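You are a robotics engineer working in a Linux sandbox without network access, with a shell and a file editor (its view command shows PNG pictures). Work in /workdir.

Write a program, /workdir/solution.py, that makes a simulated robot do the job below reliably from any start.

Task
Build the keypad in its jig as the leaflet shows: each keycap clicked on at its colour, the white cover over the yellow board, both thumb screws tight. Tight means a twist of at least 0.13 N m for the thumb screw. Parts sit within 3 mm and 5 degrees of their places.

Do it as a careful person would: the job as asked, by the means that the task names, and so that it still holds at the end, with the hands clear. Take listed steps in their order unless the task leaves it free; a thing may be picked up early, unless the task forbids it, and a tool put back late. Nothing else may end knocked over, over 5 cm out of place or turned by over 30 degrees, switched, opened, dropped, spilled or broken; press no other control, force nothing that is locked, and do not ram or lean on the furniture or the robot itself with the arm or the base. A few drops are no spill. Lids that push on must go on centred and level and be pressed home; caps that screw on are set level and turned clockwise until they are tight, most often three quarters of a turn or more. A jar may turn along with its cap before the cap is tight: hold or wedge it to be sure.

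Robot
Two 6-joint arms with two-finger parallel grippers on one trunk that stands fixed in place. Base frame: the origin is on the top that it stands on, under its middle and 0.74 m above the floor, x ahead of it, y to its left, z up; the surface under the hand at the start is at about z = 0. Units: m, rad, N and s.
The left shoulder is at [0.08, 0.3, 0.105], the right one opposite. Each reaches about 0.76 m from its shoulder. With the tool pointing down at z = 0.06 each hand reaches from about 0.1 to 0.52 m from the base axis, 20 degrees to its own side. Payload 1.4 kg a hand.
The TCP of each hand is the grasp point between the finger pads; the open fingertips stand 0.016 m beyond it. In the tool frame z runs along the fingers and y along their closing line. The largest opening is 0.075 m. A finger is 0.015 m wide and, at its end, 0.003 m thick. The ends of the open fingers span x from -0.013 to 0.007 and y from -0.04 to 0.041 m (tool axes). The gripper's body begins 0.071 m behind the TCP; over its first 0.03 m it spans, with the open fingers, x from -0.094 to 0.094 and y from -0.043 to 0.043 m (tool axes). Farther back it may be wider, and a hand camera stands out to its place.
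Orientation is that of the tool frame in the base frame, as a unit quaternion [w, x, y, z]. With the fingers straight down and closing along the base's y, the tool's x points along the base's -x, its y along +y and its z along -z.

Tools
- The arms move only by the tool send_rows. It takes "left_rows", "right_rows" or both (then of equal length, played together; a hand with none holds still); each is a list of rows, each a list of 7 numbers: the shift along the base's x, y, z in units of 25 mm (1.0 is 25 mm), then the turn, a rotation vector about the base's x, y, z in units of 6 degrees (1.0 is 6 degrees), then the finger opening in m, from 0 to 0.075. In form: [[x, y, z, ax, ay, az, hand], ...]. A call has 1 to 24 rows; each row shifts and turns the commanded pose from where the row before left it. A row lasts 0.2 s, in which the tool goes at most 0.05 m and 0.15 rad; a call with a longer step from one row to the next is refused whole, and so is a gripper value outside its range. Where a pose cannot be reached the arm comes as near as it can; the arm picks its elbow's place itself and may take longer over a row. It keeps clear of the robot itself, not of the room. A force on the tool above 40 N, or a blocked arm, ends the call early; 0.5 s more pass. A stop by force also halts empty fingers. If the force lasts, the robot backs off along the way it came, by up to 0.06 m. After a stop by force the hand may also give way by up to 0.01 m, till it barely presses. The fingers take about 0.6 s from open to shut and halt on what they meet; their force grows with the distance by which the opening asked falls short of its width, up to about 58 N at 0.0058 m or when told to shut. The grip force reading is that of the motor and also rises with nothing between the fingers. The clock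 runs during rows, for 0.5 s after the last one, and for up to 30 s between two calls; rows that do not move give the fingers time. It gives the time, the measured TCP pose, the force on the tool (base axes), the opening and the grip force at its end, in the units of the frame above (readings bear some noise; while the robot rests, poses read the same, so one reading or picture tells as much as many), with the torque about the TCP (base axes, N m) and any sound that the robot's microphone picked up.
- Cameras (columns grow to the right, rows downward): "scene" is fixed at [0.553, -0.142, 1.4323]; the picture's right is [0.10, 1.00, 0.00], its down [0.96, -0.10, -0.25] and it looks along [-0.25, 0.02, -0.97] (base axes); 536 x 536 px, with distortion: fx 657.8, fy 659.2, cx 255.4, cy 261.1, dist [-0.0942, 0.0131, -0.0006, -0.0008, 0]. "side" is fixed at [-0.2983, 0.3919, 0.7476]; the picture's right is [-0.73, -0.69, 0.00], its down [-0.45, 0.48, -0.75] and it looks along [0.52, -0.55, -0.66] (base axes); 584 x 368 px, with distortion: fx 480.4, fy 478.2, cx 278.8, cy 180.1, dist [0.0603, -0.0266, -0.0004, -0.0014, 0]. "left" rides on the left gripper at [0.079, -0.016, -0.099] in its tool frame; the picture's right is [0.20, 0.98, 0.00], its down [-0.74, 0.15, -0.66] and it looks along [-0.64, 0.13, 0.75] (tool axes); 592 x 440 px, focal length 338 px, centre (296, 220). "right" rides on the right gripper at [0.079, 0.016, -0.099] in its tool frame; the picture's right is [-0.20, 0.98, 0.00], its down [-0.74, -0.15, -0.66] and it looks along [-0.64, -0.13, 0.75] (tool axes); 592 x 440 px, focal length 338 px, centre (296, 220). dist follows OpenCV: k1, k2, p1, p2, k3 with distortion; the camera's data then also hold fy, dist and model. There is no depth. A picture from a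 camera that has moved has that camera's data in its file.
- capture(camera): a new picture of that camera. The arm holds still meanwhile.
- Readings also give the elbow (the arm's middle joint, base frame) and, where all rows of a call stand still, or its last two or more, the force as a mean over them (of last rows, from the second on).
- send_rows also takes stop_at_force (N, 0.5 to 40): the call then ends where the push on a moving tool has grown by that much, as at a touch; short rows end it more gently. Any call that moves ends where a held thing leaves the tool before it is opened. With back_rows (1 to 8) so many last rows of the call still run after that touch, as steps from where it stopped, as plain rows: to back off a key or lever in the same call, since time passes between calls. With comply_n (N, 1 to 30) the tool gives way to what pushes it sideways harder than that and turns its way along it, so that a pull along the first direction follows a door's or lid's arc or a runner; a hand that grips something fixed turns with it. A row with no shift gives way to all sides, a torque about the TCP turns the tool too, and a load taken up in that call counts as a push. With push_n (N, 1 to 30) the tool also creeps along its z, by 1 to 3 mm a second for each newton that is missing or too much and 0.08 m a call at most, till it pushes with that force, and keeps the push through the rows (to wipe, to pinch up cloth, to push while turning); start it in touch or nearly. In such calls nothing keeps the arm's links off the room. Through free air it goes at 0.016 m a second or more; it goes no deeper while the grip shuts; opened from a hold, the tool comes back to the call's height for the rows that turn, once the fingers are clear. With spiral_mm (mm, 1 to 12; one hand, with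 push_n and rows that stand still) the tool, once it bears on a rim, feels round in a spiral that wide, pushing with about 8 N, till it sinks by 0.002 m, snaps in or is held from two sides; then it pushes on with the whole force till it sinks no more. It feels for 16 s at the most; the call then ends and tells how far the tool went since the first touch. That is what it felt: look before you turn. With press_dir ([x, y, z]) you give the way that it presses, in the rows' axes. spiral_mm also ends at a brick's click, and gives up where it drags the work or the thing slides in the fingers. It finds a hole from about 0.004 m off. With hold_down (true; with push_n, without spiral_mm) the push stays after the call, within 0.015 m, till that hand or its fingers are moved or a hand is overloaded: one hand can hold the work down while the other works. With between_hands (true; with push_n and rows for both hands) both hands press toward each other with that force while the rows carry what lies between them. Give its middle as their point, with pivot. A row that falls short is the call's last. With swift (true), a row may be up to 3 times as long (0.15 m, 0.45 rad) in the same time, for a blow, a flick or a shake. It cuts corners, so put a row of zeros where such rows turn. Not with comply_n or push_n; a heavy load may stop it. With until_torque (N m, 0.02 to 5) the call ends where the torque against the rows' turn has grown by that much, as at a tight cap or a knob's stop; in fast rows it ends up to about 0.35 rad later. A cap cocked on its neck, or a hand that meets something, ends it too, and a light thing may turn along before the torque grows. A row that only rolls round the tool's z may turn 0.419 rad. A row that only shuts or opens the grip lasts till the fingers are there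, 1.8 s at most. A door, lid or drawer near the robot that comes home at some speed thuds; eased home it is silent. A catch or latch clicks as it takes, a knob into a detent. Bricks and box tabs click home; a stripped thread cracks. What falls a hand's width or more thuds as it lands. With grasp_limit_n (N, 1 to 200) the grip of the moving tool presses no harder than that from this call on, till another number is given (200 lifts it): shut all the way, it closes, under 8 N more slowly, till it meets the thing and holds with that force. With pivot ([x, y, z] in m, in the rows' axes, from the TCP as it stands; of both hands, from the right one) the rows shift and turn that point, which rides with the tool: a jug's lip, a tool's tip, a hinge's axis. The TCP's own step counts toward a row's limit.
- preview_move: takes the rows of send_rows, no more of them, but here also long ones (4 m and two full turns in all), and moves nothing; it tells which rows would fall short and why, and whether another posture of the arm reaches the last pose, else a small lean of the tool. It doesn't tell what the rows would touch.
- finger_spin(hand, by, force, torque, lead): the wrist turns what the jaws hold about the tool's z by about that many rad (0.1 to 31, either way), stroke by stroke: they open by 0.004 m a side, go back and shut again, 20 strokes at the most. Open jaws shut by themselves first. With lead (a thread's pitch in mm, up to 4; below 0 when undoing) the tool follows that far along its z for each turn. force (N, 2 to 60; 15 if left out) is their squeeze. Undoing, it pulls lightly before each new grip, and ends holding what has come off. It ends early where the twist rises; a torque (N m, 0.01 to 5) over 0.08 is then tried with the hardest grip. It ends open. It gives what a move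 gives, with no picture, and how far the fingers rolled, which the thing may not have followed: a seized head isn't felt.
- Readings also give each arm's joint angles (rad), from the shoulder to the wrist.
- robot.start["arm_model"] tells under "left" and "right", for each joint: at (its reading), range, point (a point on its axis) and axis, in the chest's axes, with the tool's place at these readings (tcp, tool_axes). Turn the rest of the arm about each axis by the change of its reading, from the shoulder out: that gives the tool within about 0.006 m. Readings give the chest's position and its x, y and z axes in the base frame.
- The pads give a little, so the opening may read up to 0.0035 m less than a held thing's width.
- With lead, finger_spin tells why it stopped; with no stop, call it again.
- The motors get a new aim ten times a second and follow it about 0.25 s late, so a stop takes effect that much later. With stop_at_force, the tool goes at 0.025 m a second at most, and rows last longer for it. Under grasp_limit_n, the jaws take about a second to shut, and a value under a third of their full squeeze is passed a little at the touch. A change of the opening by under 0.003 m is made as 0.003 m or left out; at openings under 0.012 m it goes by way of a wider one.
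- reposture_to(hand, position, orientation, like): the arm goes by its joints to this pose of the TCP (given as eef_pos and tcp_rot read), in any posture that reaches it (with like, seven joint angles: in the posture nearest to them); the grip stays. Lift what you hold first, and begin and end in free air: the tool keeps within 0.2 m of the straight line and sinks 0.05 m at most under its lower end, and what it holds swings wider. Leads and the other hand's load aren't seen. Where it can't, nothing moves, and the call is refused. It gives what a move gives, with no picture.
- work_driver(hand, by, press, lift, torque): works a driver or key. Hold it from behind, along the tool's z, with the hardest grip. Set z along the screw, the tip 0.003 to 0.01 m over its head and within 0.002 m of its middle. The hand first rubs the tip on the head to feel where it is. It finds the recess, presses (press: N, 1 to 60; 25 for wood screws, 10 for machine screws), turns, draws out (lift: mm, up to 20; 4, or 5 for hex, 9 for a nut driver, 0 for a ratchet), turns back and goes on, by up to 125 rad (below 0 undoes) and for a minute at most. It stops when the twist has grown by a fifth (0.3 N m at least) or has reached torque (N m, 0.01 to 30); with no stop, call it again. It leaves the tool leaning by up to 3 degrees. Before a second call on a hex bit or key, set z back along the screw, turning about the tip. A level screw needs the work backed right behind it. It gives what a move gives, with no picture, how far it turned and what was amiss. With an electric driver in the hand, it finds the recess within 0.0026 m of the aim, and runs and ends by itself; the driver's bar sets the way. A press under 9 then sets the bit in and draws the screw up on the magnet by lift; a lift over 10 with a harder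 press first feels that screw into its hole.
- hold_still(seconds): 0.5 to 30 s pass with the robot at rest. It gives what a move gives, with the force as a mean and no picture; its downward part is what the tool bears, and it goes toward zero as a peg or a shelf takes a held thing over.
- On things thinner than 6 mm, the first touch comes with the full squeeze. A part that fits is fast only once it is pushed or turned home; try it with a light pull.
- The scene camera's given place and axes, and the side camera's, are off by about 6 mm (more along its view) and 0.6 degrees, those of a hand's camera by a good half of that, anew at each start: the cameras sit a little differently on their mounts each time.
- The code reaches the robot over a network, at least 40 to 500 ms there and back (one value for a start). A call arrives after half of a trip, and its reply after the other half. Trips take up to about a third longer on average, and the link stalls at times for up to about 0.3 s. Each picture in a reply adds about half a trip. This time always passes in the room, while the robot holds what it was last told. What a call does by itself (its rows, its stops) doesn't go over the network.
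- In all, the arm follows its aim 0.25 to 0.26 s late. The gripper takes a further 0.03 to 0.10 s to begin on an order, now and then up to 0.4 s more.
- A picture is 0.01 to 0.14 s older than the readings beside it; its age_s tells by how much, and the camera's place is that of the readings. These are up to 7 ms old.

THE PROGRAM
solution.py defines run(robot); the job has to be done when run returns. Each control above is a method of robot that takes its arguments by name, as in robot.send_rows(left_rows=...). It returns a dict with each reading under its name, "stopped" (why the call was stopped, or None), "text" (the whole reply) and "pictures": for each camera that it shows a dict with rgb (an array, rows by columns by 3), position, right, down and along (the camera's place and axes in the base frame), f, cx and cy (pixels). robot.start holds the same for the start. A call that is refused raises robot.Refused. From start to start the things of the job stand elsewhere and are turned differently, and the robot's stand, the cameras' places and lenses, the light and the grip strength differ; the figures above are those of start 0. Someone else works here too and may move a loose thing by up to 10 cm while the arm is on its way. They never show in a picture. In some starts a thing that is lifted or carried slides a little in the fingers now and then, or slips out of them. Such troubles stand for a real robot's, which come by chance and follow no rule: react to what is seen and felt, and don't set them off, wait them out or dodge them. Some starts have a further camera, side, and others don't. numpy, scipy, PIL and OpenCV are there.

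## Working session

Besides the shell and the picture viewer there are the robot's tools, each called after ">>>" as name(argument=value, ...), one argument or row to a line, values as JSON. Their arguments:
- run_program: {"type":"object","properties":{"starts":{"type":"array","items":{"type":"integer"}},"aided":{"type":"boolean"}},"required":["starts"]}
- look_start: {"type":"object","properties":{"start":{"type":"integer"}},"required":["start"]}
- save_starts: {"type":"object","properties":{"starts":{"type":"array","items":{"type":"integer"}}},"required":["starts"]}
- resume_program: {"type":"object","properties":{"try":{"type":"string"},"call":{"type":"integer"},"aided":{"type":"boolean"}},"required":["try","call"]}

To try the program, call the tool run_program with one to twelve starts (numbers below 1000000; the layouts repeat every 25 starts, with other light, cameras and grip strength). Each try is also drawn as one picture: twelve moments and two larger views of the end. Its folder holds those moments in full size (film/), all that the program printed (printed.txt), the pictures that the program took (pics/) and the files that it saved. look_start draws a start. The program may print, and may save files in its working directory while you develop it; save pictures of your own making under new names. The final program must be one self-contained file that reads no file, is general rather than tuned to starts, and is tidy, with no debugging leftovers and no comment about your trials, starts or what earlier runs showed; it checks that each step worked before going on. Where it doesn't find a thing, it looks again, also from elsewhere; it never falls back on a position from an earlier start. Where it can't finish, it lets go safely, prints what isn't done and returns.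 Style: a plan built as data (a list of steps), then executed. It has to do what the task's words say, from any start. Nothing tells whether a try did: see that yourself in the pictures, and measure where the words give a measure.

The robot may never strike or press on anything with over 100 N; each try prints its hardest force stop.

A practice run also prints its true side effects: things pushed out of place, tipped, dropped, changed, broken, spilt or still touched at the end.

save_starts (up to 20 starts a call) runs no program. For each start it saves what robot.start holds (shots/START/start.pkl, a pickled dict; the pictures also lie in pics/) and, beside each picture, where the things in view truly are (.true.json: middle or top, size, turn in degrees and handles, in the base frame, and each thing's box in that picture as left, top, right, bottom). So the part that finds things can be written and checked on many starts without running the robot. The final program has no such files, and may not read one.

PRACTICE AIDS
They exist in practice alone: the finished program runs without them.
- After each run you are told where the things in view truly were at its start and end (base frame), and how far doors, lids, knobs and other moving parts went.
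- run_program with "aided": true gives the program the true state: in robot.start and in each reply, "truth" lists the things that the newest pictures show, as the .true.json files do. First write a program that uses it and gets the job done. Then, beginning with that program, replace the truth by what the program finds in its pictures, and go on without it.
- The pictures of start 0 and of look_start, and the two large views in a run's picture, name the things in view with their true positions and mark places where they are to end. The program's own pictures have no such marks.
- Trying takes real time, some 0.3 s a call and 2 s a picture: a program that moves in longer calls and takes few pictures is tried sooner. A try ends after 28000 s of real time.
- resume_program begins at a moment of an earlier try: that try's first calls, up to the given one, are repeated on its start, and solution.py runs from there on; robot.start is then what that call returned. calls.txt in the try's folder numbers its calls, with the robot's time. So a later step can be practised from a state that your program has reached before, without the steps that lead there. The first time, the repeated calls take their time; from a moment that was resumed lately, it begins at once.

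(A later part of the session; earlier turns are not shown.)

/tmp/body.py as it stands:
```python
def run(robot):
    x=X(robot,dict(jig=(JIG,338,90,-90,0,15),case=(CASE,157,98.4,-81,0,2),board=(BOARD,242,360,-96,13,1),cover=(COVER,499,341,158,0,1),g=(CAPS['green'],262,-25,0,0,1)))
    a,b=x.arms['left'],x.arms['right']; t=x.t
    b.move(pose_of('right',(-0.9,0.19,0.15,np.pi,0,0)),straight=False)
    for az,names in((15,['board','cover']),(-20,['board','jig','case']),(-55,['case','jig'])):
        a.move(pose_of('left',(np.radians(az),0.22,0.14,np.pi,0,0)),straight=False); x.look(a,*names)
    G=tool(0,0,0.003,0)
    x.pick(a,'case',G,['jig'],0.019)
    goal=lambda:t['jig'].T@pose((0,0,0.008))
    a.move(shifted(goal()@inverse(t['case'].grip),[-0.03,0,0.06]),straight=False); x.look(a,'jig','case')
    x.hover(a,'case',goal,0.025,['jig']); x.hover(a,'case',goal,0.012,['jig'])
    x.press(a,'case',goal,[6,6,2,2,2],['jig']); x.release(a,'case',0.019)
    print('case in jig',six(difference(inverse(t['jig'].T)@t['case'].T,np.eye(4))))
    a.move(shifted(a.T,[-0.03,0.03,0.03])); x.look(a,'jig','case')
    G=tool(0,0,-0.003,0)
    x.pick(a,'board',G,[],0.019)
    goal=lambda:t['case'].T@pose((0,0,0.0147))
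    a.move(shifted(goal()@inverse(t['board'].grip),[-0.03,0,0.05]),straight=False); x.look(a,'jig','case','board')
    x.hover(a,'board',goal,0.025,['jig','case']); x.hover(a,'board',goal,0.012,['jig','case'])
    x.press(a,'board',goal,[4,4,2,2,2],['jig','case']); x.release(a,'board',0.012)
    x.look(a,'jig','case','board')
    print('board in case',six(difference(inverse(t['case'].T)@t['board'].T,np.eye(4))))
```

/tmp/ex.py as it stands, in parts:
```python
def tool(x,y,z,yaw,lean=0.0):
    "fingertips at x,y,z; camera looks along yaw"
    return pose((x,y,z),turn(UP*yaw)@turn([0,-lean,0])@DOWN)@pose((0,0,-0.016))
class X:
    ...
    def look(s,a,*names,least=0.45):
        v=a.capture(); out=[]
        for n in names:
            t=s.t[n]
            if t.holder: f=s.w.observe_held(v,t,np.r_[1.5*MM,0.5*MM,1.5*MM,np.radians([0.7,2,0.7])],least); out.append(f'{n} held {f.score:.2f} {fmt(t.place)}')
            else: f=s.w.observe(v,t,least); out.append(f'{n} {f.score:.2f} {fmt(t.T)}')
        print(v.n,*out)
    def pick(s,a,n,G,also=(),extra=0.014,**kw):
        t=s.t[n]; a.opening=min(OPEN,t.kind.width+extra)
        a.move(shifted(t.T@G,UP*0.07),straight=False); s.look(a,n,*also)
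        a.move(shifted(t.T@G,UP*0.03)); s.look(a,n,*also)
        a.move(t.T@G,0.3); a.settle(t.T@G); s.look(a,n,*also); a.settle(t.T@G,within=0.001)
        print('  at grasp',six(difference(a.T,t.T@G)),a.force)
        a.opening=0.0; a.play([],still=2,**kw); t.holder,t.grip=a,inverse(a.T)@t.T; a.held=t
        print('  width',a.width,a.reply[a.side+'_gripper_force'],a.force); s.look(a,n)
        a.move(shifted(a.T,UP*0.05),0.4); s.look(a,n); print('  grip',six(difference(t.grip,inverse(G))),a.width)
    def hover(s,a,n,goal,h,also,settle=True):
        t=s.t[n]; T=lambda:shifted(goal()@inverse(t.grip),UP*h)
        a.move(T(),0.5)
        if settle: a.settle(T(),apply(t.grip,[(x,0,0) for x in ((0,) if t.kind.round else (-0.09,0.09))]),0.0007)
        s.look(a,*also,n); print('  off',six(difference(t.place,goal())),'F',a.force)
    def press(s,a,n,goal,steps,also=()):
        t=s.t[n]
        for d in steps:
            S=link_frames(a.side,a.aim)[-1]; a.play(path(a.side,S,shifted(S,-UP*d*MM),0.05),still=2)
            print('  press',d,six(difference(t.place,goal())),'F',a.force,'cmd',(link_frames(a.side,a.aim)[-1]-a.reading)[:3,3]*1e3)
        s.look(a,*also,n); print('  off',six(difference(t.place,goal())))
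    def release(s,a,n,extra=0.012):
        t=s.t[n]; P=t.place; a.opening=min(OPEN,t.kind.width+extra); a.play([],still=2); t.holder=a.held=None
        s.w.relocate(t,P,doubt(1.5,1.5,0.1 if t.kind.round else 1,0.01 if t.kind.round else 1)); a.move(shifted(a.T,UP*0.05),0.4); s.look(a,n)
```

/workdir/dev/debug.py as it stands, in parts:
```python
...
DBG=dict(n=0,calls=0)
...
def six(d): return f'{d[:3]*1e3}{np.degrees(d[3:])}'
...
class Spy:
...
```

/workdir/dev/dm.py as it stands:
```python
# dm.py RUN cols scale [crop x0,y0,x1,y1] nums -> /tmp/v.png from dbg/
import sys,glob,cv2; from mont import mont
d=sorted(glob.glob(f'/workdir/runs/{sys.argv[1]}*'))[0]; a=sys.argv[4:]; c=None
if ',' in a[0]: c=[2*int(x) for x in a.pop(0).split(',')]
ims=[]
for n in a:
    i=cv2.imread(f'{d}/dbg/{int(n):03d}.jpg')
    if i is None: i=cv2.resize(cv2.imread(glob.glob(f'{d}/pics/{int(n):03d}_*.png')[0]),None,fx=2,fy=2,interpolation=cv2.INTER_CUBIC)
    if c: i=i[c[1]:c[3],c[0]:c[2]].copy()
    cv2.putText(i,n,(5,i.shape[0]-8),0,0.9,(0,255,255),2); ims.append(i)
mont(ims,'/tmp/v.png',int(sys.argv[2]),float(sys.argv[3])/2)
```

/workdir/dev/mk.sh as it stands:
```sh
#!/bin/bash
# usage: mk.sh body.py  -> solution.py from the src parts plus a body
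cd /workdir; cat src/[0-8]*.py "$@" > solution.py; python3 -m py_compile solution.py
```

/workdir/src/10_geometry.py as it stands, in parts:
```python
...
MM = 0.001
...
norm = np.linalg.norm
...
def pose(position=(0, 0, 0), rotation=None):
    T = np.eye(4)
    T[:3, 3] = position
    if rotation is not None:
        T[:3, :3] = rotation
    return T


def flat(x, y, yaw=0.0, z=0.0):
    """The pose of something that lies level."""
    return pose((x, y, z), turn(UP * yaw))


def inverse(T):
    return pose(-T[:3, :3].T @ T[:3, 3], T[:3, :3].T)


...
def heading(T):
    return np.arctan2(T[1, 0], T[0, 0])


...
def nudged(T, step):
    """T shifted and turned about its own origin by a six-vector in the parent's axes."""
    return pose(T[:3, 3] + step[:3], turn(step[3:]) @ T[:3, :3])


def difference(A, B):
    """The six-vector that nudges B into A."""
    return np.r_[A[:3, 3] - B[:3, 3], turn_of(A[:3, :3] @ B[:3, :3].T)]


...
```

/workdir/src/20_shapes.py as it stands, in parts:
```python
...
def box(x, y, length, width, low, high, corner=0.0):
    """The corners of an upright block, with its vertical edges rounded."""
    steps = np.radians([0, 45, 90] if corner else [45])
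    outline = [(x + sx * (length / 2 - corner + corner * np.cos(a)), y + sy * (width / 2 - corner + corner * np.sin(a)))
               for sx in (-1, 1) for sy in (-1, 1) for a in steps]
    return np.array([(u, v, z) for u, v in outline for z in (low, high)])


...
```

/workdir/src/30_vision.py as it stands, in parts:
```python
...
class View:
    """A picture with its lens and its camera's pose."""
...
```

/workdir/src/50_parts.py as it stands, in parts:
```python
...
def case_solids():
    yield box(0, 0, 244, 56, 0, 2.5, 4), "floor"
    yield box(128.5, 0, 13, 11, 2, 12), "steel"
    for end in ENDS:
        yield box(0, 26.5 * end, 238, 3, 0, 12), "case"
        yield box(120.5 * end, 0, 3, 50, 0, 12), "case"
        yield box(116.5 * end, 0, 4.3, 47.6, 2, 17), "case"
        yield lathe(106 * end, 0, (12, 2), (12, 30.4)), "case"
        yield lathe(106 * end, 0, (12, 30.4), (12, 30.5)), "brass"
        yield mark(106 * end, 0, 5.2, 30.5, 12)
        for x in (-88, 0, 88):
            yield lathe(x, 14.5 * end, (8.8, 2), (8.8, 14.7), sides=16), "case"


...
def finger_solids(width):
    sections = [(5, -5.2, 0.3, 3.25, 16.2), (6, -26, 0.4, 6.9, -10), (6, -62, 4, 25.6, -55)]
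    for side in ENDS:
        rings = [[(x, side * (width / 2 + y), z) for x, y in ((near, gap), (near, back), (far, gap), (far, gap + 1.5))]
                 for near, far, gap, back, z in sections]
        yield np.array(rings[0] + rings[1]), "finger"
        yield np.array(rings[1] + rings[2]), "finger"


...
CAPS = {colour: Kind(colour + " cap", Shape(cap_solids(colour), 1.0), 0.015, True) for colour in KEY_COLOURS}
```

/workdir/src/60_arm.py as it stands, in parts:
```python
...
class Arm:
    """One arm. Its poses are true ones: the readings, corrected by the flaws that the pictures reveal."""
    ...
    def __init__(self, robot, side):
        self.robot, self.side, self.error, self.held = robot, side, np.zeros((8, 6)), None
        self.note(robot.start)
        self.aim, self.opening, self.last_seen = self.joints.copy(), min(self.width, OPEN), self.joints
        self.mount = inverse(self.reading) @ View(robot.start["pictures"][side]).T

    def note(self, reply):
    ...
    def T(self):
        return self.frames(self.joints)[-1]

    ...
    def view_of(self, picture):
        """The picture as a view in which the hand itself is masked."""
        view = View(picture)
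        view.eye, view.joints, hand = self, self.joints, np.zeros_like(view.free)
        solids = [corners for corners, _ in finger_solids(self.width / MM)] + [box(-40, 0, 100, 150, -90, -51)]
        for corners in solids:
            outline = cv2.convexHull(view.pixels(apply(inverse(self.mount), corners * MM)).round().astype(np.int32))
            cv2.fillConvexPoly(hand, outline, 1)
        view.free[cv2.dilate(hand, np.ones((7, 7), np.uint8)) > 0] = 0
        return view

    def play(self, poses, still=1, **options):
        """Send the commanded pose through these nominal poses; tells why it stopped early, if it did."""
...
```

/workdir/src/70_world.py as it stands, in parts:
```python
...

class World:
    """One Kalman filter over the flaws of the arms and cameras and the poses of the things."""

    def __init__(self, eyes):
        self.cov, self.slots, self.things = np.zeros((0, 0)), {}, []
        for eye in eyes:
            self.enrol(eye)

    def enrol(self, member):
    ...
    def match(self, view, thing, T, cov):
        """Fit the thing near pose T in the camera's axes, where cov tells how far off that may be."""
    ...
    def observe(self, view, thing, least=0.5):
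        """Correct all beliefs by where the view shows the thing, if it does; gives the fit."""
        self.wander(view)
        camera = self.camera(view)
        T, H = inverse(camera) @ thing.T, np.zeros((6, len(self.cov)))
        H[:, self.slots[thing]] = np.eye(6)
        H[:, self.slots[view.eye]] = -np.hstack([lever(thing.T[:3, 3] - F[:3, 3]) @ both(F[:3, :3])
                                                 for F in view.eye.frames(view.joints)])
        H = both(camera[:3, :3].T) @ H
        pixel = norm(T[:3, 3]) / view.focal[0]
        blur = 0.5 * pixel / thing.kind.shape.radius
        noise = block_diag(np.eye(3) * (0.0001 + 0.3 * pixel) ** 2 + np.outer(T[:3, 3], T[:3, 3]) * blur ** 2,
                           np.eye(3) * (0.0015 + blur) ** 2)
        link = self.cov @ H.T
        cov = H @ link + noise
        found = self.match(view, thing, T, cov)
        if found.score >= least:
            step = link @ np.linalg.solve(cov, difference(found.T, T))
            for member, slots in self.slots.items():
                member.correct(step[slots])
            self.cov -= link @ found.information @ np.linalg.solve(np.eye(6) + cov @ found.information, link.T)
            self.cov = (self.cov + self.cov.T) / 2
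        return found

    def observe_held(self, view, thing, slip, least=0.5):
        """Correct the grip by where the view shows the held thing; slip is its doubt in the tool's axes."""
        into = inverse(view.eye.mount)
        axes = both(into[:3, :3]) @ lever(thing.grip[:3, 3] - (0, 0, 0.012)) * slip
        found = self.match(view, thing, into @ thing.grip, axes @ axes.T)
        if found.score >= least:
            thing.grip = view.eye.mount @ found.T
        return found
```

```bash
cd /workdir && head -32 runs/011_start2/printed.txt | cut -c1-170; python3 dev/dm.py 011 2 1.3 40 45 71 81
```

```text
calib 0.9179104477611938
calib 0.9770114942528734
3 board 0.66 [242.1 360.0 13.0 yaw -96.0 tilt 0.0] cover 0.92 [498.8 340.7 -0.0 yaw 158.1 tilt 0.0]
5 board 0.64 [242.4 360.3 13.0 yaw -95.9 tilt 0.0] jig 0.88 [335.6 69.4 0.0 yaw -90.0 tilt 0.0] case 1.00 [156.8 96.7 0.0 yaw -80.6 tilt 0.0]
7 case 0.81 [156.7 97.4 0.0 yaw -80.7 tilt 0.0] jig 0.93 [335.0 69.7 -0.0 yaw -90.1 tilt 0.0]
9 case 0.86 [156.6 97.4 0.1 yaw -80.6 tilt 0.0] jig 0.83 [335.3 69.4 -0.0 yaw -90.1 tilt 0.0]
11 case 0.95 [156.5 97.5 0.1 yaw -80.6 tilt 0.0] jig 0.79 [335.4 69.4 -0.0 yaw -90.1 tilt 0.0]
16 case 0.97 [156.4 97.5 0.1 yaw -80.6 tilt 0.0] jig 0.71 [335.4 69.4 -0.0 yaw -90.1 tilt 0.0]
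  at grasp [ 0.7 -0.1 -0.3][-0.  -0.   0.3] [-0.1 -0.2  0.6]
  width 0.0554 50.9 [-0.7 -2.6  1.4]
21 case held 0.97 [157.2 97.2 0.1 yaw -80.7 tilt 0.2]
23 case held 0.97 [158.9 93.6 49.3 yaw -81.0 tilt 0.7]
  grip [-0.5 -0.1 -0.5][ 0.1 -0.1  0.3] 0.0554
25 jig 1.00 [335.4 69.3 -0.0 yaw -90.1 tilt 0.0] case held 0.96 [307.1 67.9 68.4 yaw -89.4 tilt 0.3]
30 jig 0.99 [335.4 69.4 -0.0 yaw -90.1 tilt 0.0] case held 0.74 [337.0 68.4 33.3 yaw -90.3 tilt 0.4]
  off [ 1.6 -1.  25.3][-0.3 -0.2 -0.2] F [ 0.4 -1.3 -0.7]
34 jig 1.00 [335.4 69.4 -0.0 yaw -90.1 tilt 0.0] case held 0.66 [335.4 69.3 20.1 yaw -90.0 tilt 0.1]
  off [ 0.  -0.1 12.1][-0.1 -0.1  0.1] F [ 1.5 -1.4 -0.5]
  press 6 [-0.3 -0.3  8.2][ 0.1 -0.1  0.1] F [ 0.2 -1.   1.2] cmd [ 0.7  1.4 -1.3]
  press 6 [-0.2  0.6  4.3][ 0.4 -0.2 -0. ] F [ 0.2 -2.3  7.6] cmd [ 0.7  0.7 -3.4]
  press 2 [-0.2  0.7  4. ][ 0.3 -0.3 -0. ] F [ 2.3 -3.9 12.6] cmd [ 0.7  0.6 -5.1]
  press 2 [-0.1  0.4  0.1][ 0.1 -0.2 -0. ] F [-2.  -0.3  7. ] cmd [ 0.6  0.8 -3.1]
  press 2 [-0.1  0.5 -0.3][ 0.2 -0.1 -0. ] F [-0.4 -1.4 10.1] cmd [ 0.6  0.8 -4.8]
40 jig 1.00 [335.4 69.4 -0.0 yaw -90.1 tilt 0.0] case held 0.57 [334.9 69.4 8.5 yaw -90.0 tilt 0.1]
  off [-0.6 -0.   0.5][-0.1 -0.1  0. ]
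43 case 0.54 [334.8 69.4 8.9 yaw -90.0 tilt 0.4]
case in jig [-0.  -0.6  9. ][ 0.4 -0.1  0.1]
45 jig 0.98 [335.4 69.3 -0.0 yaw -90.1 tilt 0.0] case 0.55 [334.7 69.7 9.0 yaw -90.0 tilt 0.6]
47 board 0.72 [242.4 360.5 13.0 yaw -96.0 tilt 0.0]
49 board 0.77 [242.4 360.5 13.0 yaw -96.0 tilt 0.0]
54 board 0.76 [242.4 360.5 13.0 yaw -96.0 tilt 0.0]
  at grasp [-0.2  0.8 -0.5][0.  0.1 0.2] [-1.3 -0.8 -0.7]
```

View /tmp/v.png

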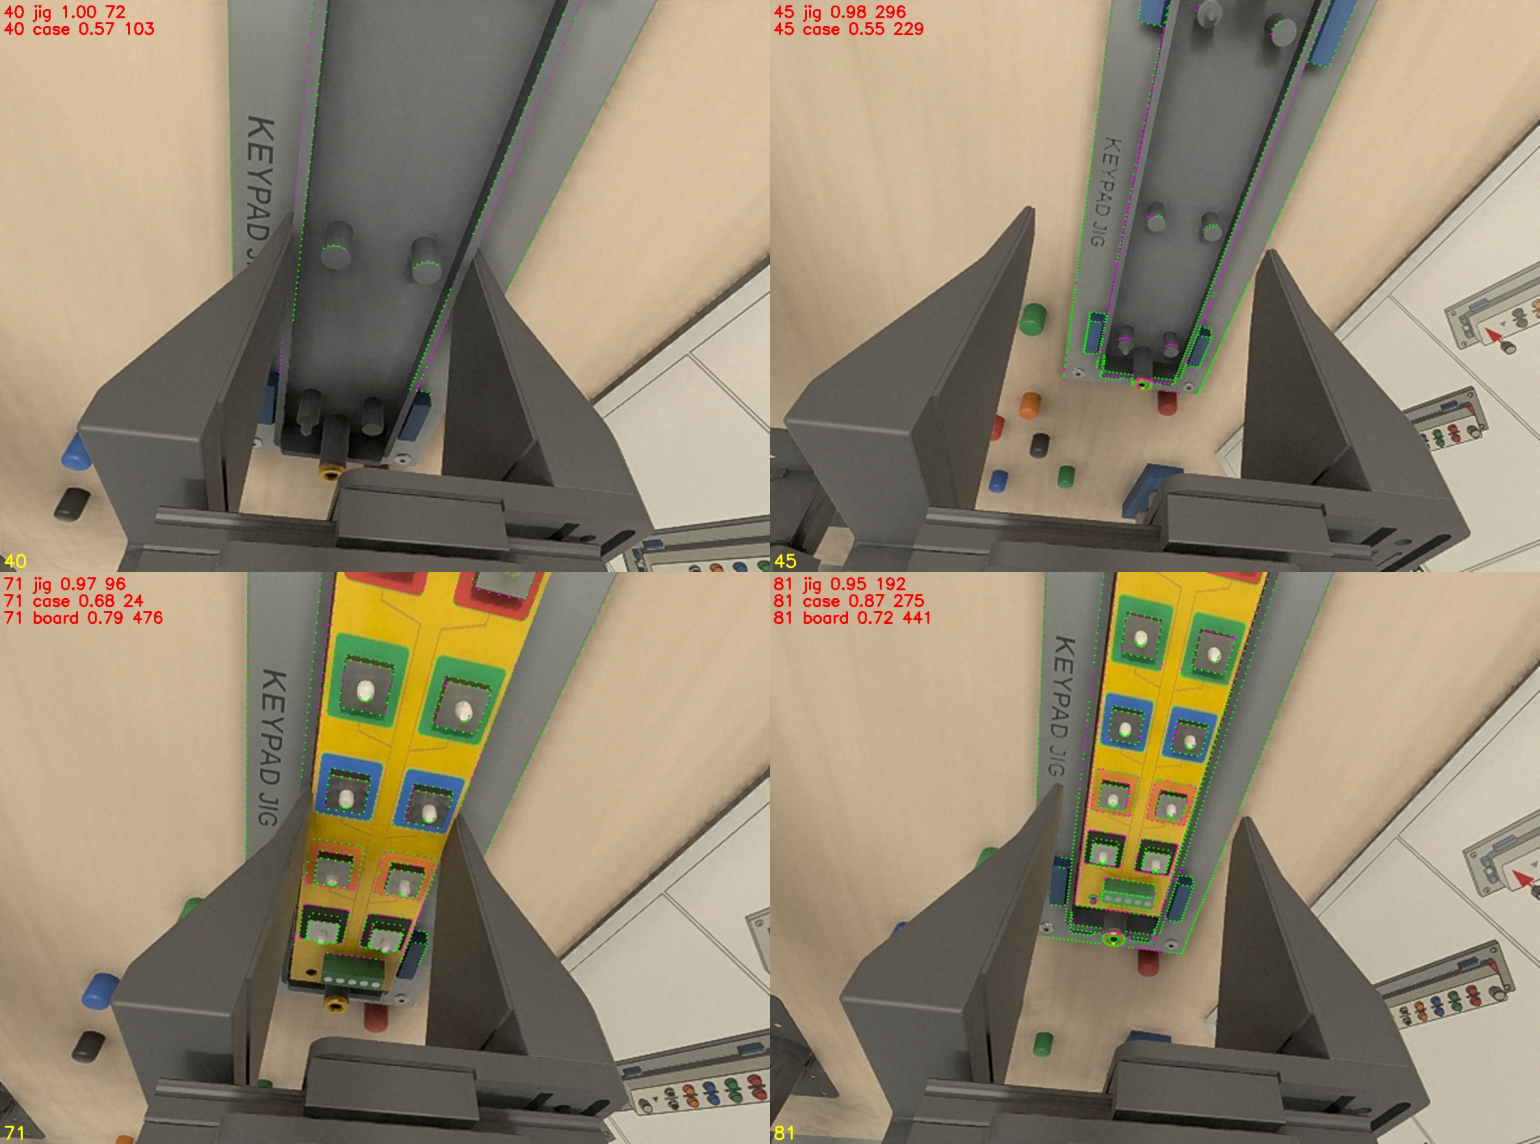

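```bash
cd /workdir && tail -3 runs/011_start2/calls.txt | cut -c1-150; ls runs/011_start2/pics | tail -3; python3 - <<'E'
s=open('src/50_parts.py').read()
s=s.replace('(8.8, 14.7)','(8.8, 18)').replace('(6, -62, 4, 25.6, -55)]','(6, -62, 4, 25.6, -55), (6, -90, 4, 33, -66)]')
s=s.replace('''        yield np.array(rings[0] + rings[1]), "finger"
        yield np.array(rings[1] + rings[2]), "finger"
''','''        for ring, following in zip(rings, rings[1:]):
            yield np.array(ring + following), "finger"
''')
open('src/50_parts.py','w').write(s)
s=open('src/60_arm.py').read()
s=s.replace('box(-40, 0, 100, 150, -90, -51)','box(-40, 0, 100, 150, -90, -63)')
s=s.replace('''        self.mount = inverse(self.reading) @ View(robot.start["pictures"][side]).T
''','''        self.mount = inverse(self.reading) @ View(robot.start["pictures"][side]).T
''')
open('src/60_arm.py','w').write(s)
E
mkdir -p ck; cat >> dev/debug.py <<'E'
import io as _io
class _P(_pk.Pickler):
    def persistent_id(s,o):
        if isinstance(o,Spy): return 'robot'
        if isinstance(o,Kind): return 'K:'+o.name
        if isinstance(o,type) and globals().get(o.__name__) is o and o.__module__==__name__: return 'C:'+o.__name__
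class _U(_pk.Unpickler):
    def persistent_load(s,p):
        if p=='robot': return s.robot
        if p[:2]=='C:': return globals()[p[2:]]
        return {k.name:k for k in list(globals().values())+list(CAPS.values()) if isinstance(k,Kind)}[p[2:]]
def save_ck(obj):
    with open(f'ck{DBG["calls"]:04d}.pkl','wb') as f: _P(f).dump(obj)
    print('CK',DBG['calls'])
def load_ck(robot,run,call):
    import glob
    u=_U(open(glob.glob(f'/workdir/runs/{run}*/ck{call:04d}.pkl')[0],'rb')); u.robot=Spy(robot); DBG['calls']=call
    return u.load()
E
python3 - <<'E'
s=open('/tmp/body.py').read()
s=s.replace('0.0147','0.018').replace("x.press(a,'case',goal,[6,6,2,2,2]","x.press(a,'case',goal,[6,6,4,3]").replace("[4,4,2,2,2]","[6,6,3]")
s+='''    a.play([]); save_ck(x)
    x.pick(a,'g',tool(0,0,0.007,-1.0),['jig'],0.012)
    goal=lambda:t['board'].T@pose((-0.042,-0.0125,0.0054))
    G=tool(0,0,0.007,np.pi/2); t['g'].grip=t['g'].grip@flat(0,0,heading(inverse(t['g'].grip)@inverse(G)))
    x.hover(a,'g',goal,0.04,['jig','board'],False); x.hover(a,'g',goal,0.010,['jig','board']); a.play([]); save_ck(x)
    x.press(a,'g',goal,[4,3,2,2,2,2,2,2],['board']); x.release(a,'g',0.006); x.look(a,'board','g')
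    print('cap on board',six(difference(inverse(t['board'].T)@t['g'].T,np.eye(4))))
'''
open('/tmp/body.py','w').write(s)
E
dev/mk.sh dev/debug.py /tmp/ex.py /tmp/body.py
```

```text
79 104.7 s send_rows
80 105.1 s capture
81 105.7 s capture
097_left.png
098_left.json
098_left.png
```

>>> run_program(
  starts=[2],
  aided=true,
)

```text
start 2: the program ran to its end; ended at 146 s after 110 calls; force stops 0; side effects: none; picture: runs/012_start2/film.png
truly, at the start (base frame, m): grey keypad case middle [0.158, 0.092, 0.016], turned -81.0 degrees; yellow keypad board middle [0.242, 0.36, 0.019], turned -96.0 degrees; white keypad cover middle [0.499, 0.341, 0.011], turned 158.0 degrees; red keycap middle [0.235, -0.154, 0.008], turned -179.0 degrees; red keycap middle [0.365, -0.093, 0.008], turned -102.0 degrees; green keycap middle [0.262, -0.025, 0.008], turned -97.0 degrees; green keycap middle [0.299, -0.225, 0.008], turned -15.0 degrees; blue keycap middle [0.238, -0.245, 0.008], turned -120.0 degrees; blue keycap middle [0.205, -0.1, 0.008], turned -179.0 degrees; orange keycap middle [0.263, -0.118, 0.008], turned -115.0 degrees; orange keycap middle [0.171, -0.381, 0.008], turned -149.0 degrees; black keycap middle [0.273, -0.174, 0.008], turned -167.0 degrees; black keycap middle [0.183, -0.173, 0.008], turned -75.0 degrees; thumb screw middle [0.386, -0.223, 0.017], turned -96.0 degrees; thumb screw middle [0.382, -0.267, 0.017], turned -96.0 degrees; screw block middle [0.384, -0.245, 0.007], turned -96.0 degrees
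truly, at the end (base frame, m): grey keypad case middle [0.335, 0.063, 0.024], turned -90.0 degrees; yellow keypad board middle [0.286, 0.076, 0.023], turned -100.0 degrees; white keypad cover middle [0.499, 0.341, 0.011], turned 158.0 degrees; red keycap middle [0.235, -0.154, 0.008], turned -179.0 degrees; red keycap middle [0.365, -0.093, 0.008], turned -102.0 degrees; green keycap middle [0.292, 0.116, 0.034], turned -31.0 degrees; green keycap middle [0.299, -0.225, 0.008], turned -15.0 degrees; blue keycap middle [0.238, -0.245, 0.008], turned -120.0 degrees; blue keycap middle [0.205, -0.1, 0.008], turned -179.0 degrees; orange keycap middle [0.263, -0.118, 0.008], turned -115.0 degrees; orange keycap middle [0.171, -0.381, 0.008], turned -149.0 degrees; black keycap middle [0.273, -0.174, 0.008], turned -167.0 degrees; black keycap middle [0.183, -0.173, 0.008], turned -75.0 degrees; thumb screw middle [0.386, -0.223, 0.017], turned -96.0 degrees; thumb screw middle [0.382, -0.267, 0.017], turned -96.0 degrees; leaflet middle [0.559, 0.024, 0.133], turned -101.0 degrees
ress 6 [-1.6  1.6  5. ][0.3 0.2 0. ] F [ 1.6 -2.2  8.7] cmd [ 1.3 -1.6 -5.1]
  press 3 [-2.3  1.4  4.4][ 0.3  0.2 -0. ] F [ 0.9 -1.3 14.9] cmd [ 2.  -1.4 -7.5]
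71 jig 0.99 [335.5 69.1 -0.0 yaw -90.1 tilt 0.0] case 0.74 [335.0 70.1 8.8 yaw -90.1 tilt 0.5] board held 0.76 [333.1 72.1 32.0 yaw -90.1 tilt 0.4]
  off [-1.8  1.9  5.2][ 0.1 -0.  -0. ]
74 board 0.51 [333.6 72.6 29.8 yaw -89.6 tilt 1.4]
75 jig 0.93 [335.4 69.1 -0.0 yaw -90.1 tilt 0.0] case 0.75 [334.8 70.0 8.8 yaw -90.2 tilt 0.5] board 0.53 [333.3 72.3 29.0 yaw -89.6 tilt 2.1]
board in case [-2.1 -1.4 20.1][-2.2 -0.3  0.5]
CK 76
78 g 1.00 [262.1 -25.0 -0.0 yaw -0.0 tilt 0.0] jig 0.95 [335.5 69.2 0.0 yaw -90.1 tilt 0.0]
80 g 1.00 [261.9 -25.1 -0.0 yaw -0.0 tilt 0.0] jig 0.80 [335.5 69.2 0.0 yaw -90.1 tilt 0.0]
82 g 0.97 [261.9 -25.4 -0.1 yaw 0.0 tilt 0.0] jig 0.57 [335.5 69.3 0.0 yaw -90.1 tilt 0.0]
  at grasp [ 1.1 -1.6  0.8][-0.3 -0.1 -0.1] [ 1.1 -1.3  1. ]
  width 0.0133 50.9 [ 1.2 -1.5  0.2]
87 g held 1.00 [262.4 -27.0 -1.4 yaw 0.0 tilt 1.9]
89 g held 0.95 [263.7 -27.8 44.7 yaw 0.0 tilt 2.3]
  grip [0.3 0.1 2.5][ 0.3 -1.8 -0.1] 0.0133
91 jig 0.94 [335.4 69.3 0.0 yaw -90.1 tilt 0.0] board 0.40 [333.4 72.4 29.0 yaw -89.6 tilt 2.1] g held 0.79 [319.4 116.7 74.4 yaw -89.3 tilt 2.7]
  off [-1.3  2.3 40.1][0.6 0.7 0.4] F [ 2.4 -1.7  0.2]
96 jig 0.89 [335.4 69.3 0.1 yaw -90.1 tilt 0.0] board 0.34 [333.3 72.4 29.0 yaw -89.6 tilt 2.1] g held 0.76 [321.5 114.5 45.3 yaw -89.8 tilt 2.0]
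  off [ 0.7  0.2 11. ][ 0.  -0.2 -0.2] F [ 0.9 -0.6  0. ]
CK 97
  press 4 [-0.9  2.   7.7][ 0.3  0.2 -0.1] F [ 1.6 -0.2  0.4] cmd [-0.5 -0.5 -2.1]
  press 3 [-1.7  1.6  5.2][ 0.3  0.2 -0.2] F [1.  0.  3.5] cmd [ 0.3 -0.1 -2.6]
  press 2 [-3.3  1.7  4.7][0.1 0.8 0. ] F [0.4 0.8 6.5] cmd [ 1.6 -0.2 -4.2]
  press 2 [-3.8  1.6  4.3][0.1 0.9 0. ] F [ 3.4  0.1 10.7] cmd [ 2.1 -0.1 -5.9]
  press 2 [-2.6  1.1  0.1][-0.1  0.7  0. ] F [-0.9 -0.4  0.4] cmd [ 1.   0.4 -3.6]
  press 2 [-2.   1.  -2.6][0.  0.4 0. ] F [1.1 0.  1.3] cmd [ 0.6  0.5 -2.9]
  press 2 [-1.5  1.3 -3.4][0.  0.3 0. ] F [0.8 0.4 3.4] cmd [ 0.1  0.2 -4. ]
  press 2 [-3.2  0.9 -4.4][-0.2  0.7  0. ] F [ 1.8 -0.7 10.3] cmd [ 1.6  0.6 -5.1]
106 board 0.04 [333.3 72.4 29.0 yaw -89.6 tilt 2.1] g held 0.00 [317.5 115.2 30.0 yaw -89.6 tilt 2.9]
  off [-3.3  0.8 -4.3][-0.2  0.8  0. ]
109 g 0.00 [317.5 115.2 30.0 yaw -89.6 tilt 2.9]
110 board 0.03 [333.3 72.4 29.0 yaw -89.6 tilt 2.1] g 0.00 [317.5 115.2 30.0 yaw -89.6 tilt 2.9]
cap on board [-42.9 -15.6   1. ][-0.8 -0.2  0. ]
```

```bash
cd /workdir && sed -n 12,44p runs/012_start2/printed.txt | cut -c1-190; python3 dev/dm.py 012 3 1.6 130,60,460,330 71 75 82 89 96 106
```

```text
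20 case held 0.95 [158.0 94.6 50.5 yaw -80.5 tilt 0.4]
  grip [-0.9 -0.1 -0.7][-0.2 -0.2  0.1] 0.0554
22 jig 0.85 [335.5 69.3 -0.0 yaw -90.1 tilt 0.0] case held 0.90 [306.2 67.8 68.2 yaw -90.0 tilt 0.1]
27 jig 1.00 [335.5 69.2 -0.0 yaw -90.1 tilt 0.0] case held 0.81 [335.9 69.9 33.0 yaw -90.1 tilt 0.4]
  off [ 0.4  0.6 25.1][ 0.2 -0.4 -0. ] F [-1.2  1.3 -1.9]
32 jig 0.99 [335.5 69.2 -0.0 yaw -90.1 tilt 0.0] case held 0.74 [336.1 68.5 21.1 yaw -90.2 tilt 0.3]
  off [ 0.6 -0.7 13.1][-0.2 -0.1 -0.1] F [-0.5 -0.2 -0.8]
  press 6 [-1.   0.6  8.3][ 0.   0.1 -0. ] F [-0.7  0.5 -0.8] cmd [ 0.4  0.3 -2.7]
  press 6 [-0.1  0.2  2.6][-0.1  0.  -0. ] F [-0.2 -0.3  0.2] cmd [-0.4  0.7 -2.9]
  press 4 [-0.5 -0.1  0.2][ 0.   0.1 -0. ] F [-1.  -0.1  5.3] cmd [ 0.   1.  -4.6]
  press 3 [ 0.1  0.9 -0.6][ 0.2 -0.   0.1] F [ 0.6 -0.7 12.2] cmd [-0.5  0.1 -6.7]
37 jig 0.97 [335.6 69.2 -0.0 yaw -90.1 tilt 0.0] case held 0.63 [335.1 70.1 8.2 yaw -90.1 tilt 0.3]
  off [-0.4  0.9  0.3][-0.3 -0.1 -0. ]
40 case 0.55 [335.4 70.1 8.5 yaw -90.2 tilt 1.3]
case in jig [-0.9  0.   8.6][ 0.2 -1.3 -0.1]
42 jig 0.93 [335.4 69.3 -0.0 yaw -90.1 tilt 0.0] case 0.69 [335.1 70.2 8.9 yaw -90.1 tilt 0.8]
44 board 0.73 [242.4 360.3 13.0 yaw -96.0 tilt 0.0]
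46 board 0.78 [242.4 360.3 13.0 yaw -96.0 tilt 0.0]
49 board 0.77 [242.4 360.3 13.0 yaw -96.0 tilt 0.0]
  at grasp [0.1 0.2 0.2][-0.1 -0.1  0.2] [ 0.6 -0.1  0.7]
  width 0.0449 51.3 [-0.5 -0.3  0.8]
53 board held 0.77 [242.5 360.5 13.0 yaw -95.8 tilt 0.1]
55 board held 0.83 [244.4 357.8 64.9 yaw -95.8 tilt 0.5]
  grip [-0.1 -0.1  0.3][ 0.2 -0.1  0.1] 0.0449
57 jig 0.92 [335.5 69.2 -0.0 yaw -90.1 tilt 0.0] case 0.47 [335.0 70.0 8.9 yaw -90.2 tilt 0.7] board held 0.82 [307.6 69.4 74.9 yaw -90.9 tilt 1.1]
62 jig 0.98 [335.5 69.1 -0.0 yaw -90.1 tilt 0.0] case 1.00 [335.0 70.2 8.9 yaw -90.1 tilt 0.6] board held 0.80 [334.8 70.2 51.1 yaw -90.2 tilt 0.6]
  off [-0.1 -0.2 24.2][-0.   0.  -0.1] F [ 0.2  0.7 -0.9]
67 jig 0.96 [335.6 69.1 -0.0 yaw -90.1 tilt 0.0] case 0.88 [335.0 70.2 8.8 yaw -90.1 tilt 0.6] board held 0.81 [335.0 70.6 39.9 yaw -90.1 tilt 0.6]
  off [ 0.1  0.3 13.1][ 0. -0.  0.] F [-1.7  0.2 -1. ]
  press 6 [-1.1  0.5  9.3][ 0.2  0.2 -0.1] F [ 0.8  1.1 -0.2] cmd [ 0.8 -0.6 -3.4]
  press 6 [-1.6  1.6  5. ][0.3 0.2 0. ] F [ 1.6 -2.2  8.7] cmd [ 1.3 -1.6 -5.1]
  press 3 [-2.3  1.4  4.4][ 0.3  0.2 -0. ] F [ 0.9 -1.3 14.9] cmd [ 2.  -1.4 -7.5]
71 jig 0.99 [335.5 69.1 -0.0 yaw -90.1 tilt 0.0] case 0.74 [335.0 70.1 8.8 yaw -90.1 tilt 0.5] board held 0.76 [333.1 72.1 32.0 yaw -90.1 tilt 0.4]
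```

View /tmp/v.png

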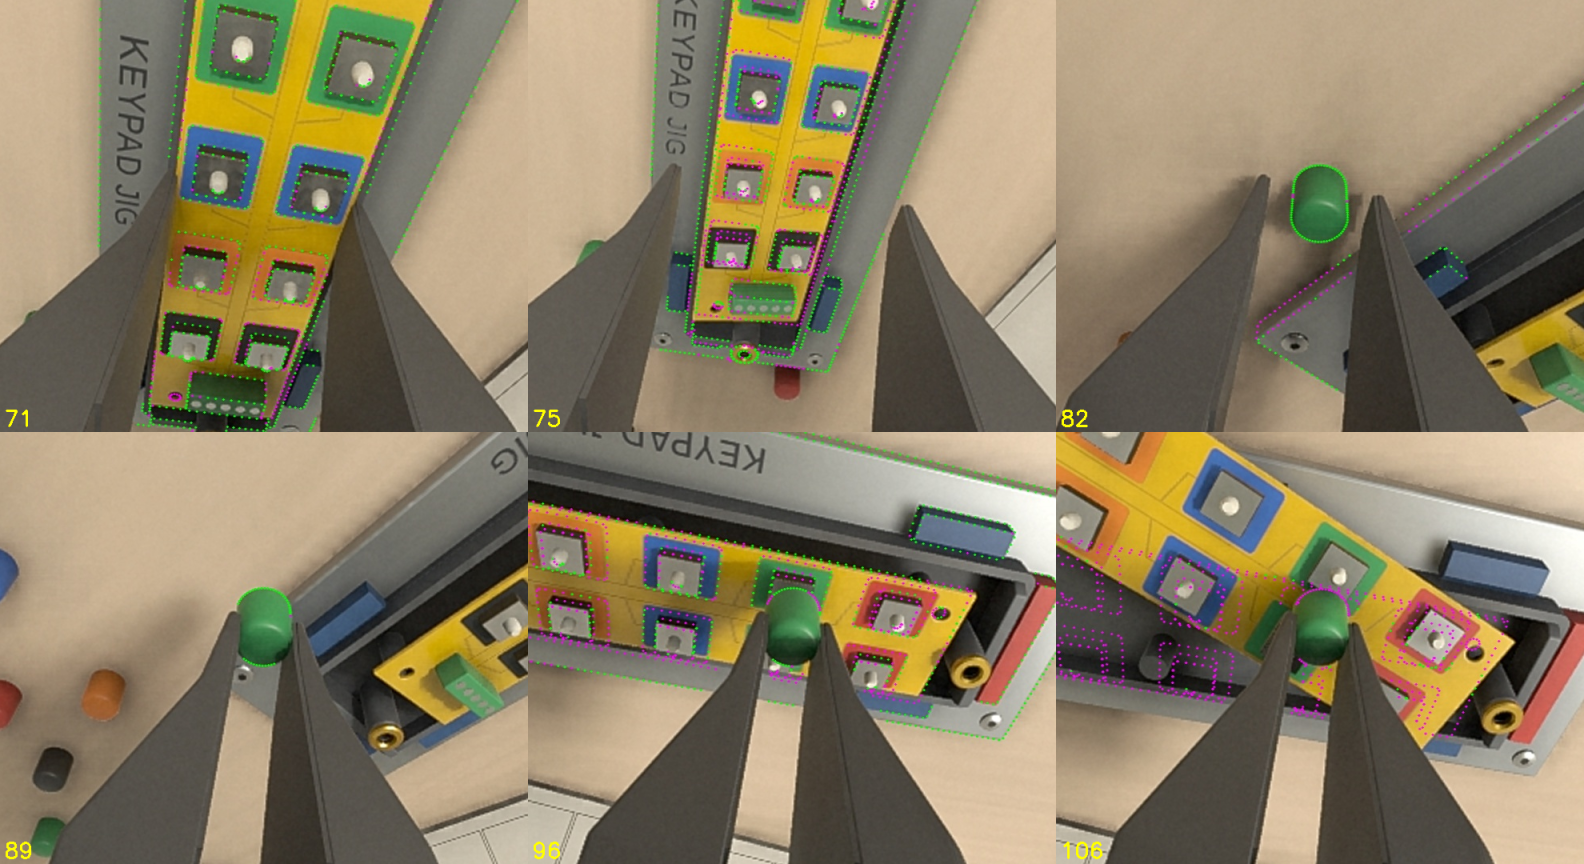

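```bash
cd /workdir && python3 - <<'E'
s=open('src/70_world.py').read()
s=s.replace('''        pixel = norm(T[:3, 3]) / view.focal[0]
        blur = 0.5 * pixel / thing.kind.shape.radius
        noise = block_diag(np.eye(3) * (0.0001 + 0.3 * pixel) ** 2 + np.outer(T[:3, 3], T[:3, 3]) * blur ** 2,
                           np.eye(3) * (0.0015 + blur) ** 2)
        link = self.cov @ H.T
        cov = H @ link + noise
''','''        link = self.cov @ H.T
        cov = H @ link + fit_noise(view, thing.kind.shape, T)
''')
s=s.replace('''        found = self.match(view, thing, into @ thing.grip, axes @ axes.T)
        if found.score >= least:
            thing.grip = view.eye.mount @ found.T
''','''        T = into @ thing.grip
        cov = axes @ axes.T + fit_noise(view, thing.kind.shape, T)
        found = self.match(view, thing, T, cov)
        if found.score >= least:
            thing.grip = view.eye.mount @ nudged(T, axes @ axes.T @ np.linalg.solve(cov, difference(found.T, T)))
''')
s=s.replace('''class World:''','''def fit_noise(view, shape, T):
    """The covariance of a fit's errors that more edge points would not average out."""
    pixel = norm(T[:3, 3]) / view.focal[0]
    blur = 0.5 * pixel / shape.radius
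    return block_diag(np.eye(3) * (0.0001 + 0.3 * pixel) ** 2 + np.outer(T[:3, 3], T[:3, 3]) * blur ** 2,
                      np.eye(3) * (0.0015 + blur) ** 2)


class World:''')
open('src/70_world.py','w').write(s)
s=open('/tmp/ex.py').read()
s=s.replace("np.r_[1.5*MM,0.5*MM,1.5*MM,np.radians([0.7,2,0.7])]","np.r_[0.7*MM,0.3*MM,0.7*MM,np.radians([0.3,0.4,0.3])]")
s=s.replace("t.holder,t.grip=a,inverse(a.T)@t.T; a.held=t","t.holder,t.grip=a,inverse(a.T)@t.T; a.held=t; t.grip[1,3]*=0.2")
s+='''    def push(s,a,n,goal,also=(),rows=5,**kw):
        t=s.t[n]; c=a.reply['clock']; a.play([],still=rows,press_dir=[0,0,-1],**kw); a.aim=a.joints
        print('  pushed',kw,six(difference(t.place,goal())),'F',a.force,round(a.reply['clock']-c,1)); print('  ',[l for l in a.reply['text'].split('\\n') if not l.startswith(('left','right','chest','clock'))])
        s.look(a,*also,n); print('  off',six(difference(t.place,goal())))
'''
open('/tmp/ex.py','w').write(s)
s=open('/tmp/body.py').read()
s=s.replace("x.hover(a,'board',goal,0.025,['jig','case']); x.hover(a,'board',goal,0.012,['jig','case'])","x.hover(a,'board',goal,0.016,['jig','case']); x.hover(a,'board',goal,0.008,['jig','case'])")
s=s.replace("x.press(a,'board',goal,[6,6,3],['jig','case'])","x.push(a,'board',goal,['jig','case'],push_n=8,spiral_mm=3)")
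s=s.replace("x.hover(a,'g',goal,0.010,['jig','board'])","x.hover(a,'g',goal,0.007,['jig','board'])")
s=s.replace("x.press(a,'g',goal,[4,3,2,2,2,2,2,2],['board'])","x.push(a,'g',goal,['board'],push_n=15,spiral_mm=3)")
open('/tmp/body.py','w').write(s)
E
cat >> dev/debug.py <<'E'
REC=[]
_play=Arm.play
def _p(self,poses,still=1,**o):
    q0,a0=self.joints,self.aim; r=_play(self,poses,still,**o)
    REC.append(dict(side=self.side,q0=q0,a0=a0,q=self.joints,aim=self.aim,F=self.force,M=np.array(self.reply[self.side+'_wrist_torque']),o=o,n=len(poses),call=DBG['calls'],want=getattr(self,'_want',None))); self._want=None
    with open('rec.pkl','wb') as f: _pk.dump(REC,f)
    return r
Arm.play=_p
_cmd=Arm.command
def _c2(self,j): self._want=j; return _cmd(self,j)
Arm.command=_c2
E
dev/mk.sh dev/debug.py /tmp/ex.py /tmp/body.py
```

```text
(no output)
```

>>> run_program(
  starts=[2],
  aided=true,
)

```text
start 2: the program ran to its end; ended at 146 s after 99 calls; force stops 0; side effects: none; picture: runs/013_start2/film.png
truly, at the start (base frame, m): grey keypad case middle [0.158, 0.092, 0.016], turned -81.0 degrees; yellow keypad board middle [0.242, 0.36, 0.019], turned -96.0 degrees; white keypad cover middle [0.499, 0.341, 0.011], turned 158.0 degrees; red keycap middle [0.235, -0.154, 0.008], turned -179.0 degrees; red keycap middle [0.365, -0.093, 0.008], turned -102.0 degrees; green keycap middle [0.262, -0.025, 0.008], turned -97.0 degrees; green keycap middle [0.299, -0.225, 0.008], turned -15.0 degrees; blue keycap middle [0.238, -0.245, 0.008], turned -120.0 degrees; blue keycap middle [0.205, -0.1, 0.008], turned -179.0 degrees; orange keycap middle [0.263, -0.118, 0.008], turned -115.0 degrees; orange keycap middle [0.171, -0.381, 0.008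], turned -149.0 degrees; black keycap middle [0.273, -0.174, 0.008], turned -167.0 degrees; black keycap middle [0.183, -0.173, 0.008], turned -75.0 degrees; thumb screw middle [0.386, -0.223, 0.017], turned -96.0 degrees; thumb screw middle [0.382, -0.267, 0.017], turned -96.0 degrees; screw block middle [0.384, -0.245, 0.007], turned -96.0 degrees
truly, at the end (base frame, m): grey keypad case middle [0.335, 0.064, 0.024], turned -90.0 degrees; yellow keypad board middle [0.335, 0.071, 0.032], turned -90.0 degrees; white keypad cover middle [0.499, 0.341, 0.011], turned 158.0 degrees; red keycap middle [0.235, -0.154, 0.008], turned -179.0 degrees; red keycap middle [0.365, -0.093, 0.008], turned -102.0 degrees; green keycap middle [0.322, 0.113, 0.04], turned -39.0 degrees; green keycap middle [0.299, -0.225, 0.008], turned -15.0 degrees; blue keycap middle [0.238, -0.245, 0.008], turned -120.0 degrees; blue keycap middle [0.205, -0.1, 0.008], turned -179.0 degrees; orange keycap middle [0.263, -0.118, 0.008], turned -115.0 degrees; orange keycap middle [0.171, -0.381, 0.008], turned -149.0 degrees; black keycap middle [0.273, -0.174, 0.008], turned -167.0 degrees; black keycap middle [0.183, -0.173, 0.008], turned -75.0 degrees; thumb screw middle [0.386, -0.223, 0.017], turned -96.0 degrees; thumb screw middle [0.382, -0.267, 0.017], turned -96.0 degrees; leaflet middle [0.559, 0.024, 0.133], turned -101.0 degrees
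] F [ 3.1 -1.8 11.8] 18.7
   ['the left tool went since the first touch: [0.0002, 0.0, -0.0003]']
70 jig 0.97 [335.6 68.9 -0.0 yaw -90.1 tilt 0.0] case 0.71 [335.7 70.1 8.8 yaw -90.1 tilt 0.3] board held 0.75 [336.0 70.2 26.3 yaw -90.3 tilt 1.0]
  off [ 0.3  0.  -0.5][-0.1 -0.8 -0.1]
73 board 0.72 [336.0 70.0 27.0 yaw -90.3 tilt 0.8]
74 jig 0.95 [335.5 69.0 -0.0 yaw -90.1 tilt 0.0] case 0.75 [335.7 70.2 8.8 yaw -90.2 tilt 0.3] board 0.73 [336.0 70.2 26.6 yaw -90.2 tilt 0.7]
board in case [ 0.1  0.3 17.7][ 0.4 -0.2 -0.1]
CK 75
77 g 1.00 [262.3 -24.8 -0.0 yaw -0.0 tilt 0.0] jig 0.89 [335.5 69.0 -0.0 yaw -90.1 tilt 0.0]
79 g 1.00 [262.0 -25.2 -0.0 yaw -0.0 tilt 0.0] jig 0.76 [335.5 69.1 -0.0 yaw -90.1 tilt 0.0]
84 g 0.95 [262.1 -25.5 -0.1 yaw 0.0 tilt 0.0] jig 0.45 [335.4 69.2 -0.0 yaw -90.1 tilt 0.0]
  at grasp [-0.6  0.7  0.1][-0.2  0.1  0.1] [ 2.2 -2.1  0.1]
  width 0.0133 50.9 [ 1.7 -1.5  0.6]
86 g held 1.00 [262.0 -25.9 -0.2 yaw 0.0 tilt 0.1]
88 g held 0.97 [263.8 -27.9 52.2 yaw 0.1 tilt 0.5]
  grip [-1.6  0.2  0.4][-0.2  0.1  0.2] 0.0133
90 jig 0.95 [335.5 69.2 -0.0 yaw -90.1 tilt 0.0] board 0.71 [335.9 70.2 26.6 yaw -90.3 tilt 0.6] g held 0.83 [323.0 117.0 68.7 yaw -90.0 tilt 0.7]
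  off [-0.6  4.6 37.1][-0.1 -0.1  0.2] F [ 2.2 -1.4  0.5]
92 jig 0.91 [335.4 69.2 -0.0 yaw -90.1 tilt 0.0] board 0.68 [335.9 70.2 26.6 yaw -90.3 tilt 0.5] g held 0.83 [324.4 112.4 38.2 yaw -89.7 tilt 0.6]
  off [0.8 0.1 6.6][-0.1 -0.1  0.5] F [-0.8  0.   0.5]
CK 93
   call 94 send_rows {'stopped': 'stopped in row 5 (left hand): it sank and bears again, or is held from two sides; the commanded pose is now the measured one', 'the left tool went since the first touch': [-0.0002, -0.0002, -0.0008], 'heard': 'snap', 'stopped in row 5 (left hand)': 'it sank and bears again, or is held from two sides; the commanded pose is now the measured one'}
  pushed {'push_n': 15, 'spiral_mm': 3} [-0.  -0.1 -1.8][-0.3 -0.1  0.4] F [ 0.1 -0.5  3.1] 2.3
   ['the left tool went since the first touch: [-0.0002, -0.0002, -0.0008]', 'heard: snap', 'stopped in row 5 (left hand): it sank and bears again, or is held from two sides; the commanded pose is now the measured one']
95 board 0.68 [335.8 70.2 26.5 yaw -90.2 tilt 0.5] g held 0.00 [324.1 112.3 30.1 yaw -89.8 tilt 0.8]
  off [ 0.6  0.1 -1.6][-0.4 -0.1  0.4]
98 g 0.45 [324.1 112.3 30.1 yaw -89.8 tilt 0.8]
99 board 0.72 [335.8 70.1 26.6 yaw -90.2 tilt 0.4] g 0.46 [323.5 112.4 30.2 yaw -89.8 tilt 0.8]
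cap on board [-42.2 -12.6   3.9][ 0.1 -0.4  0.4]
```

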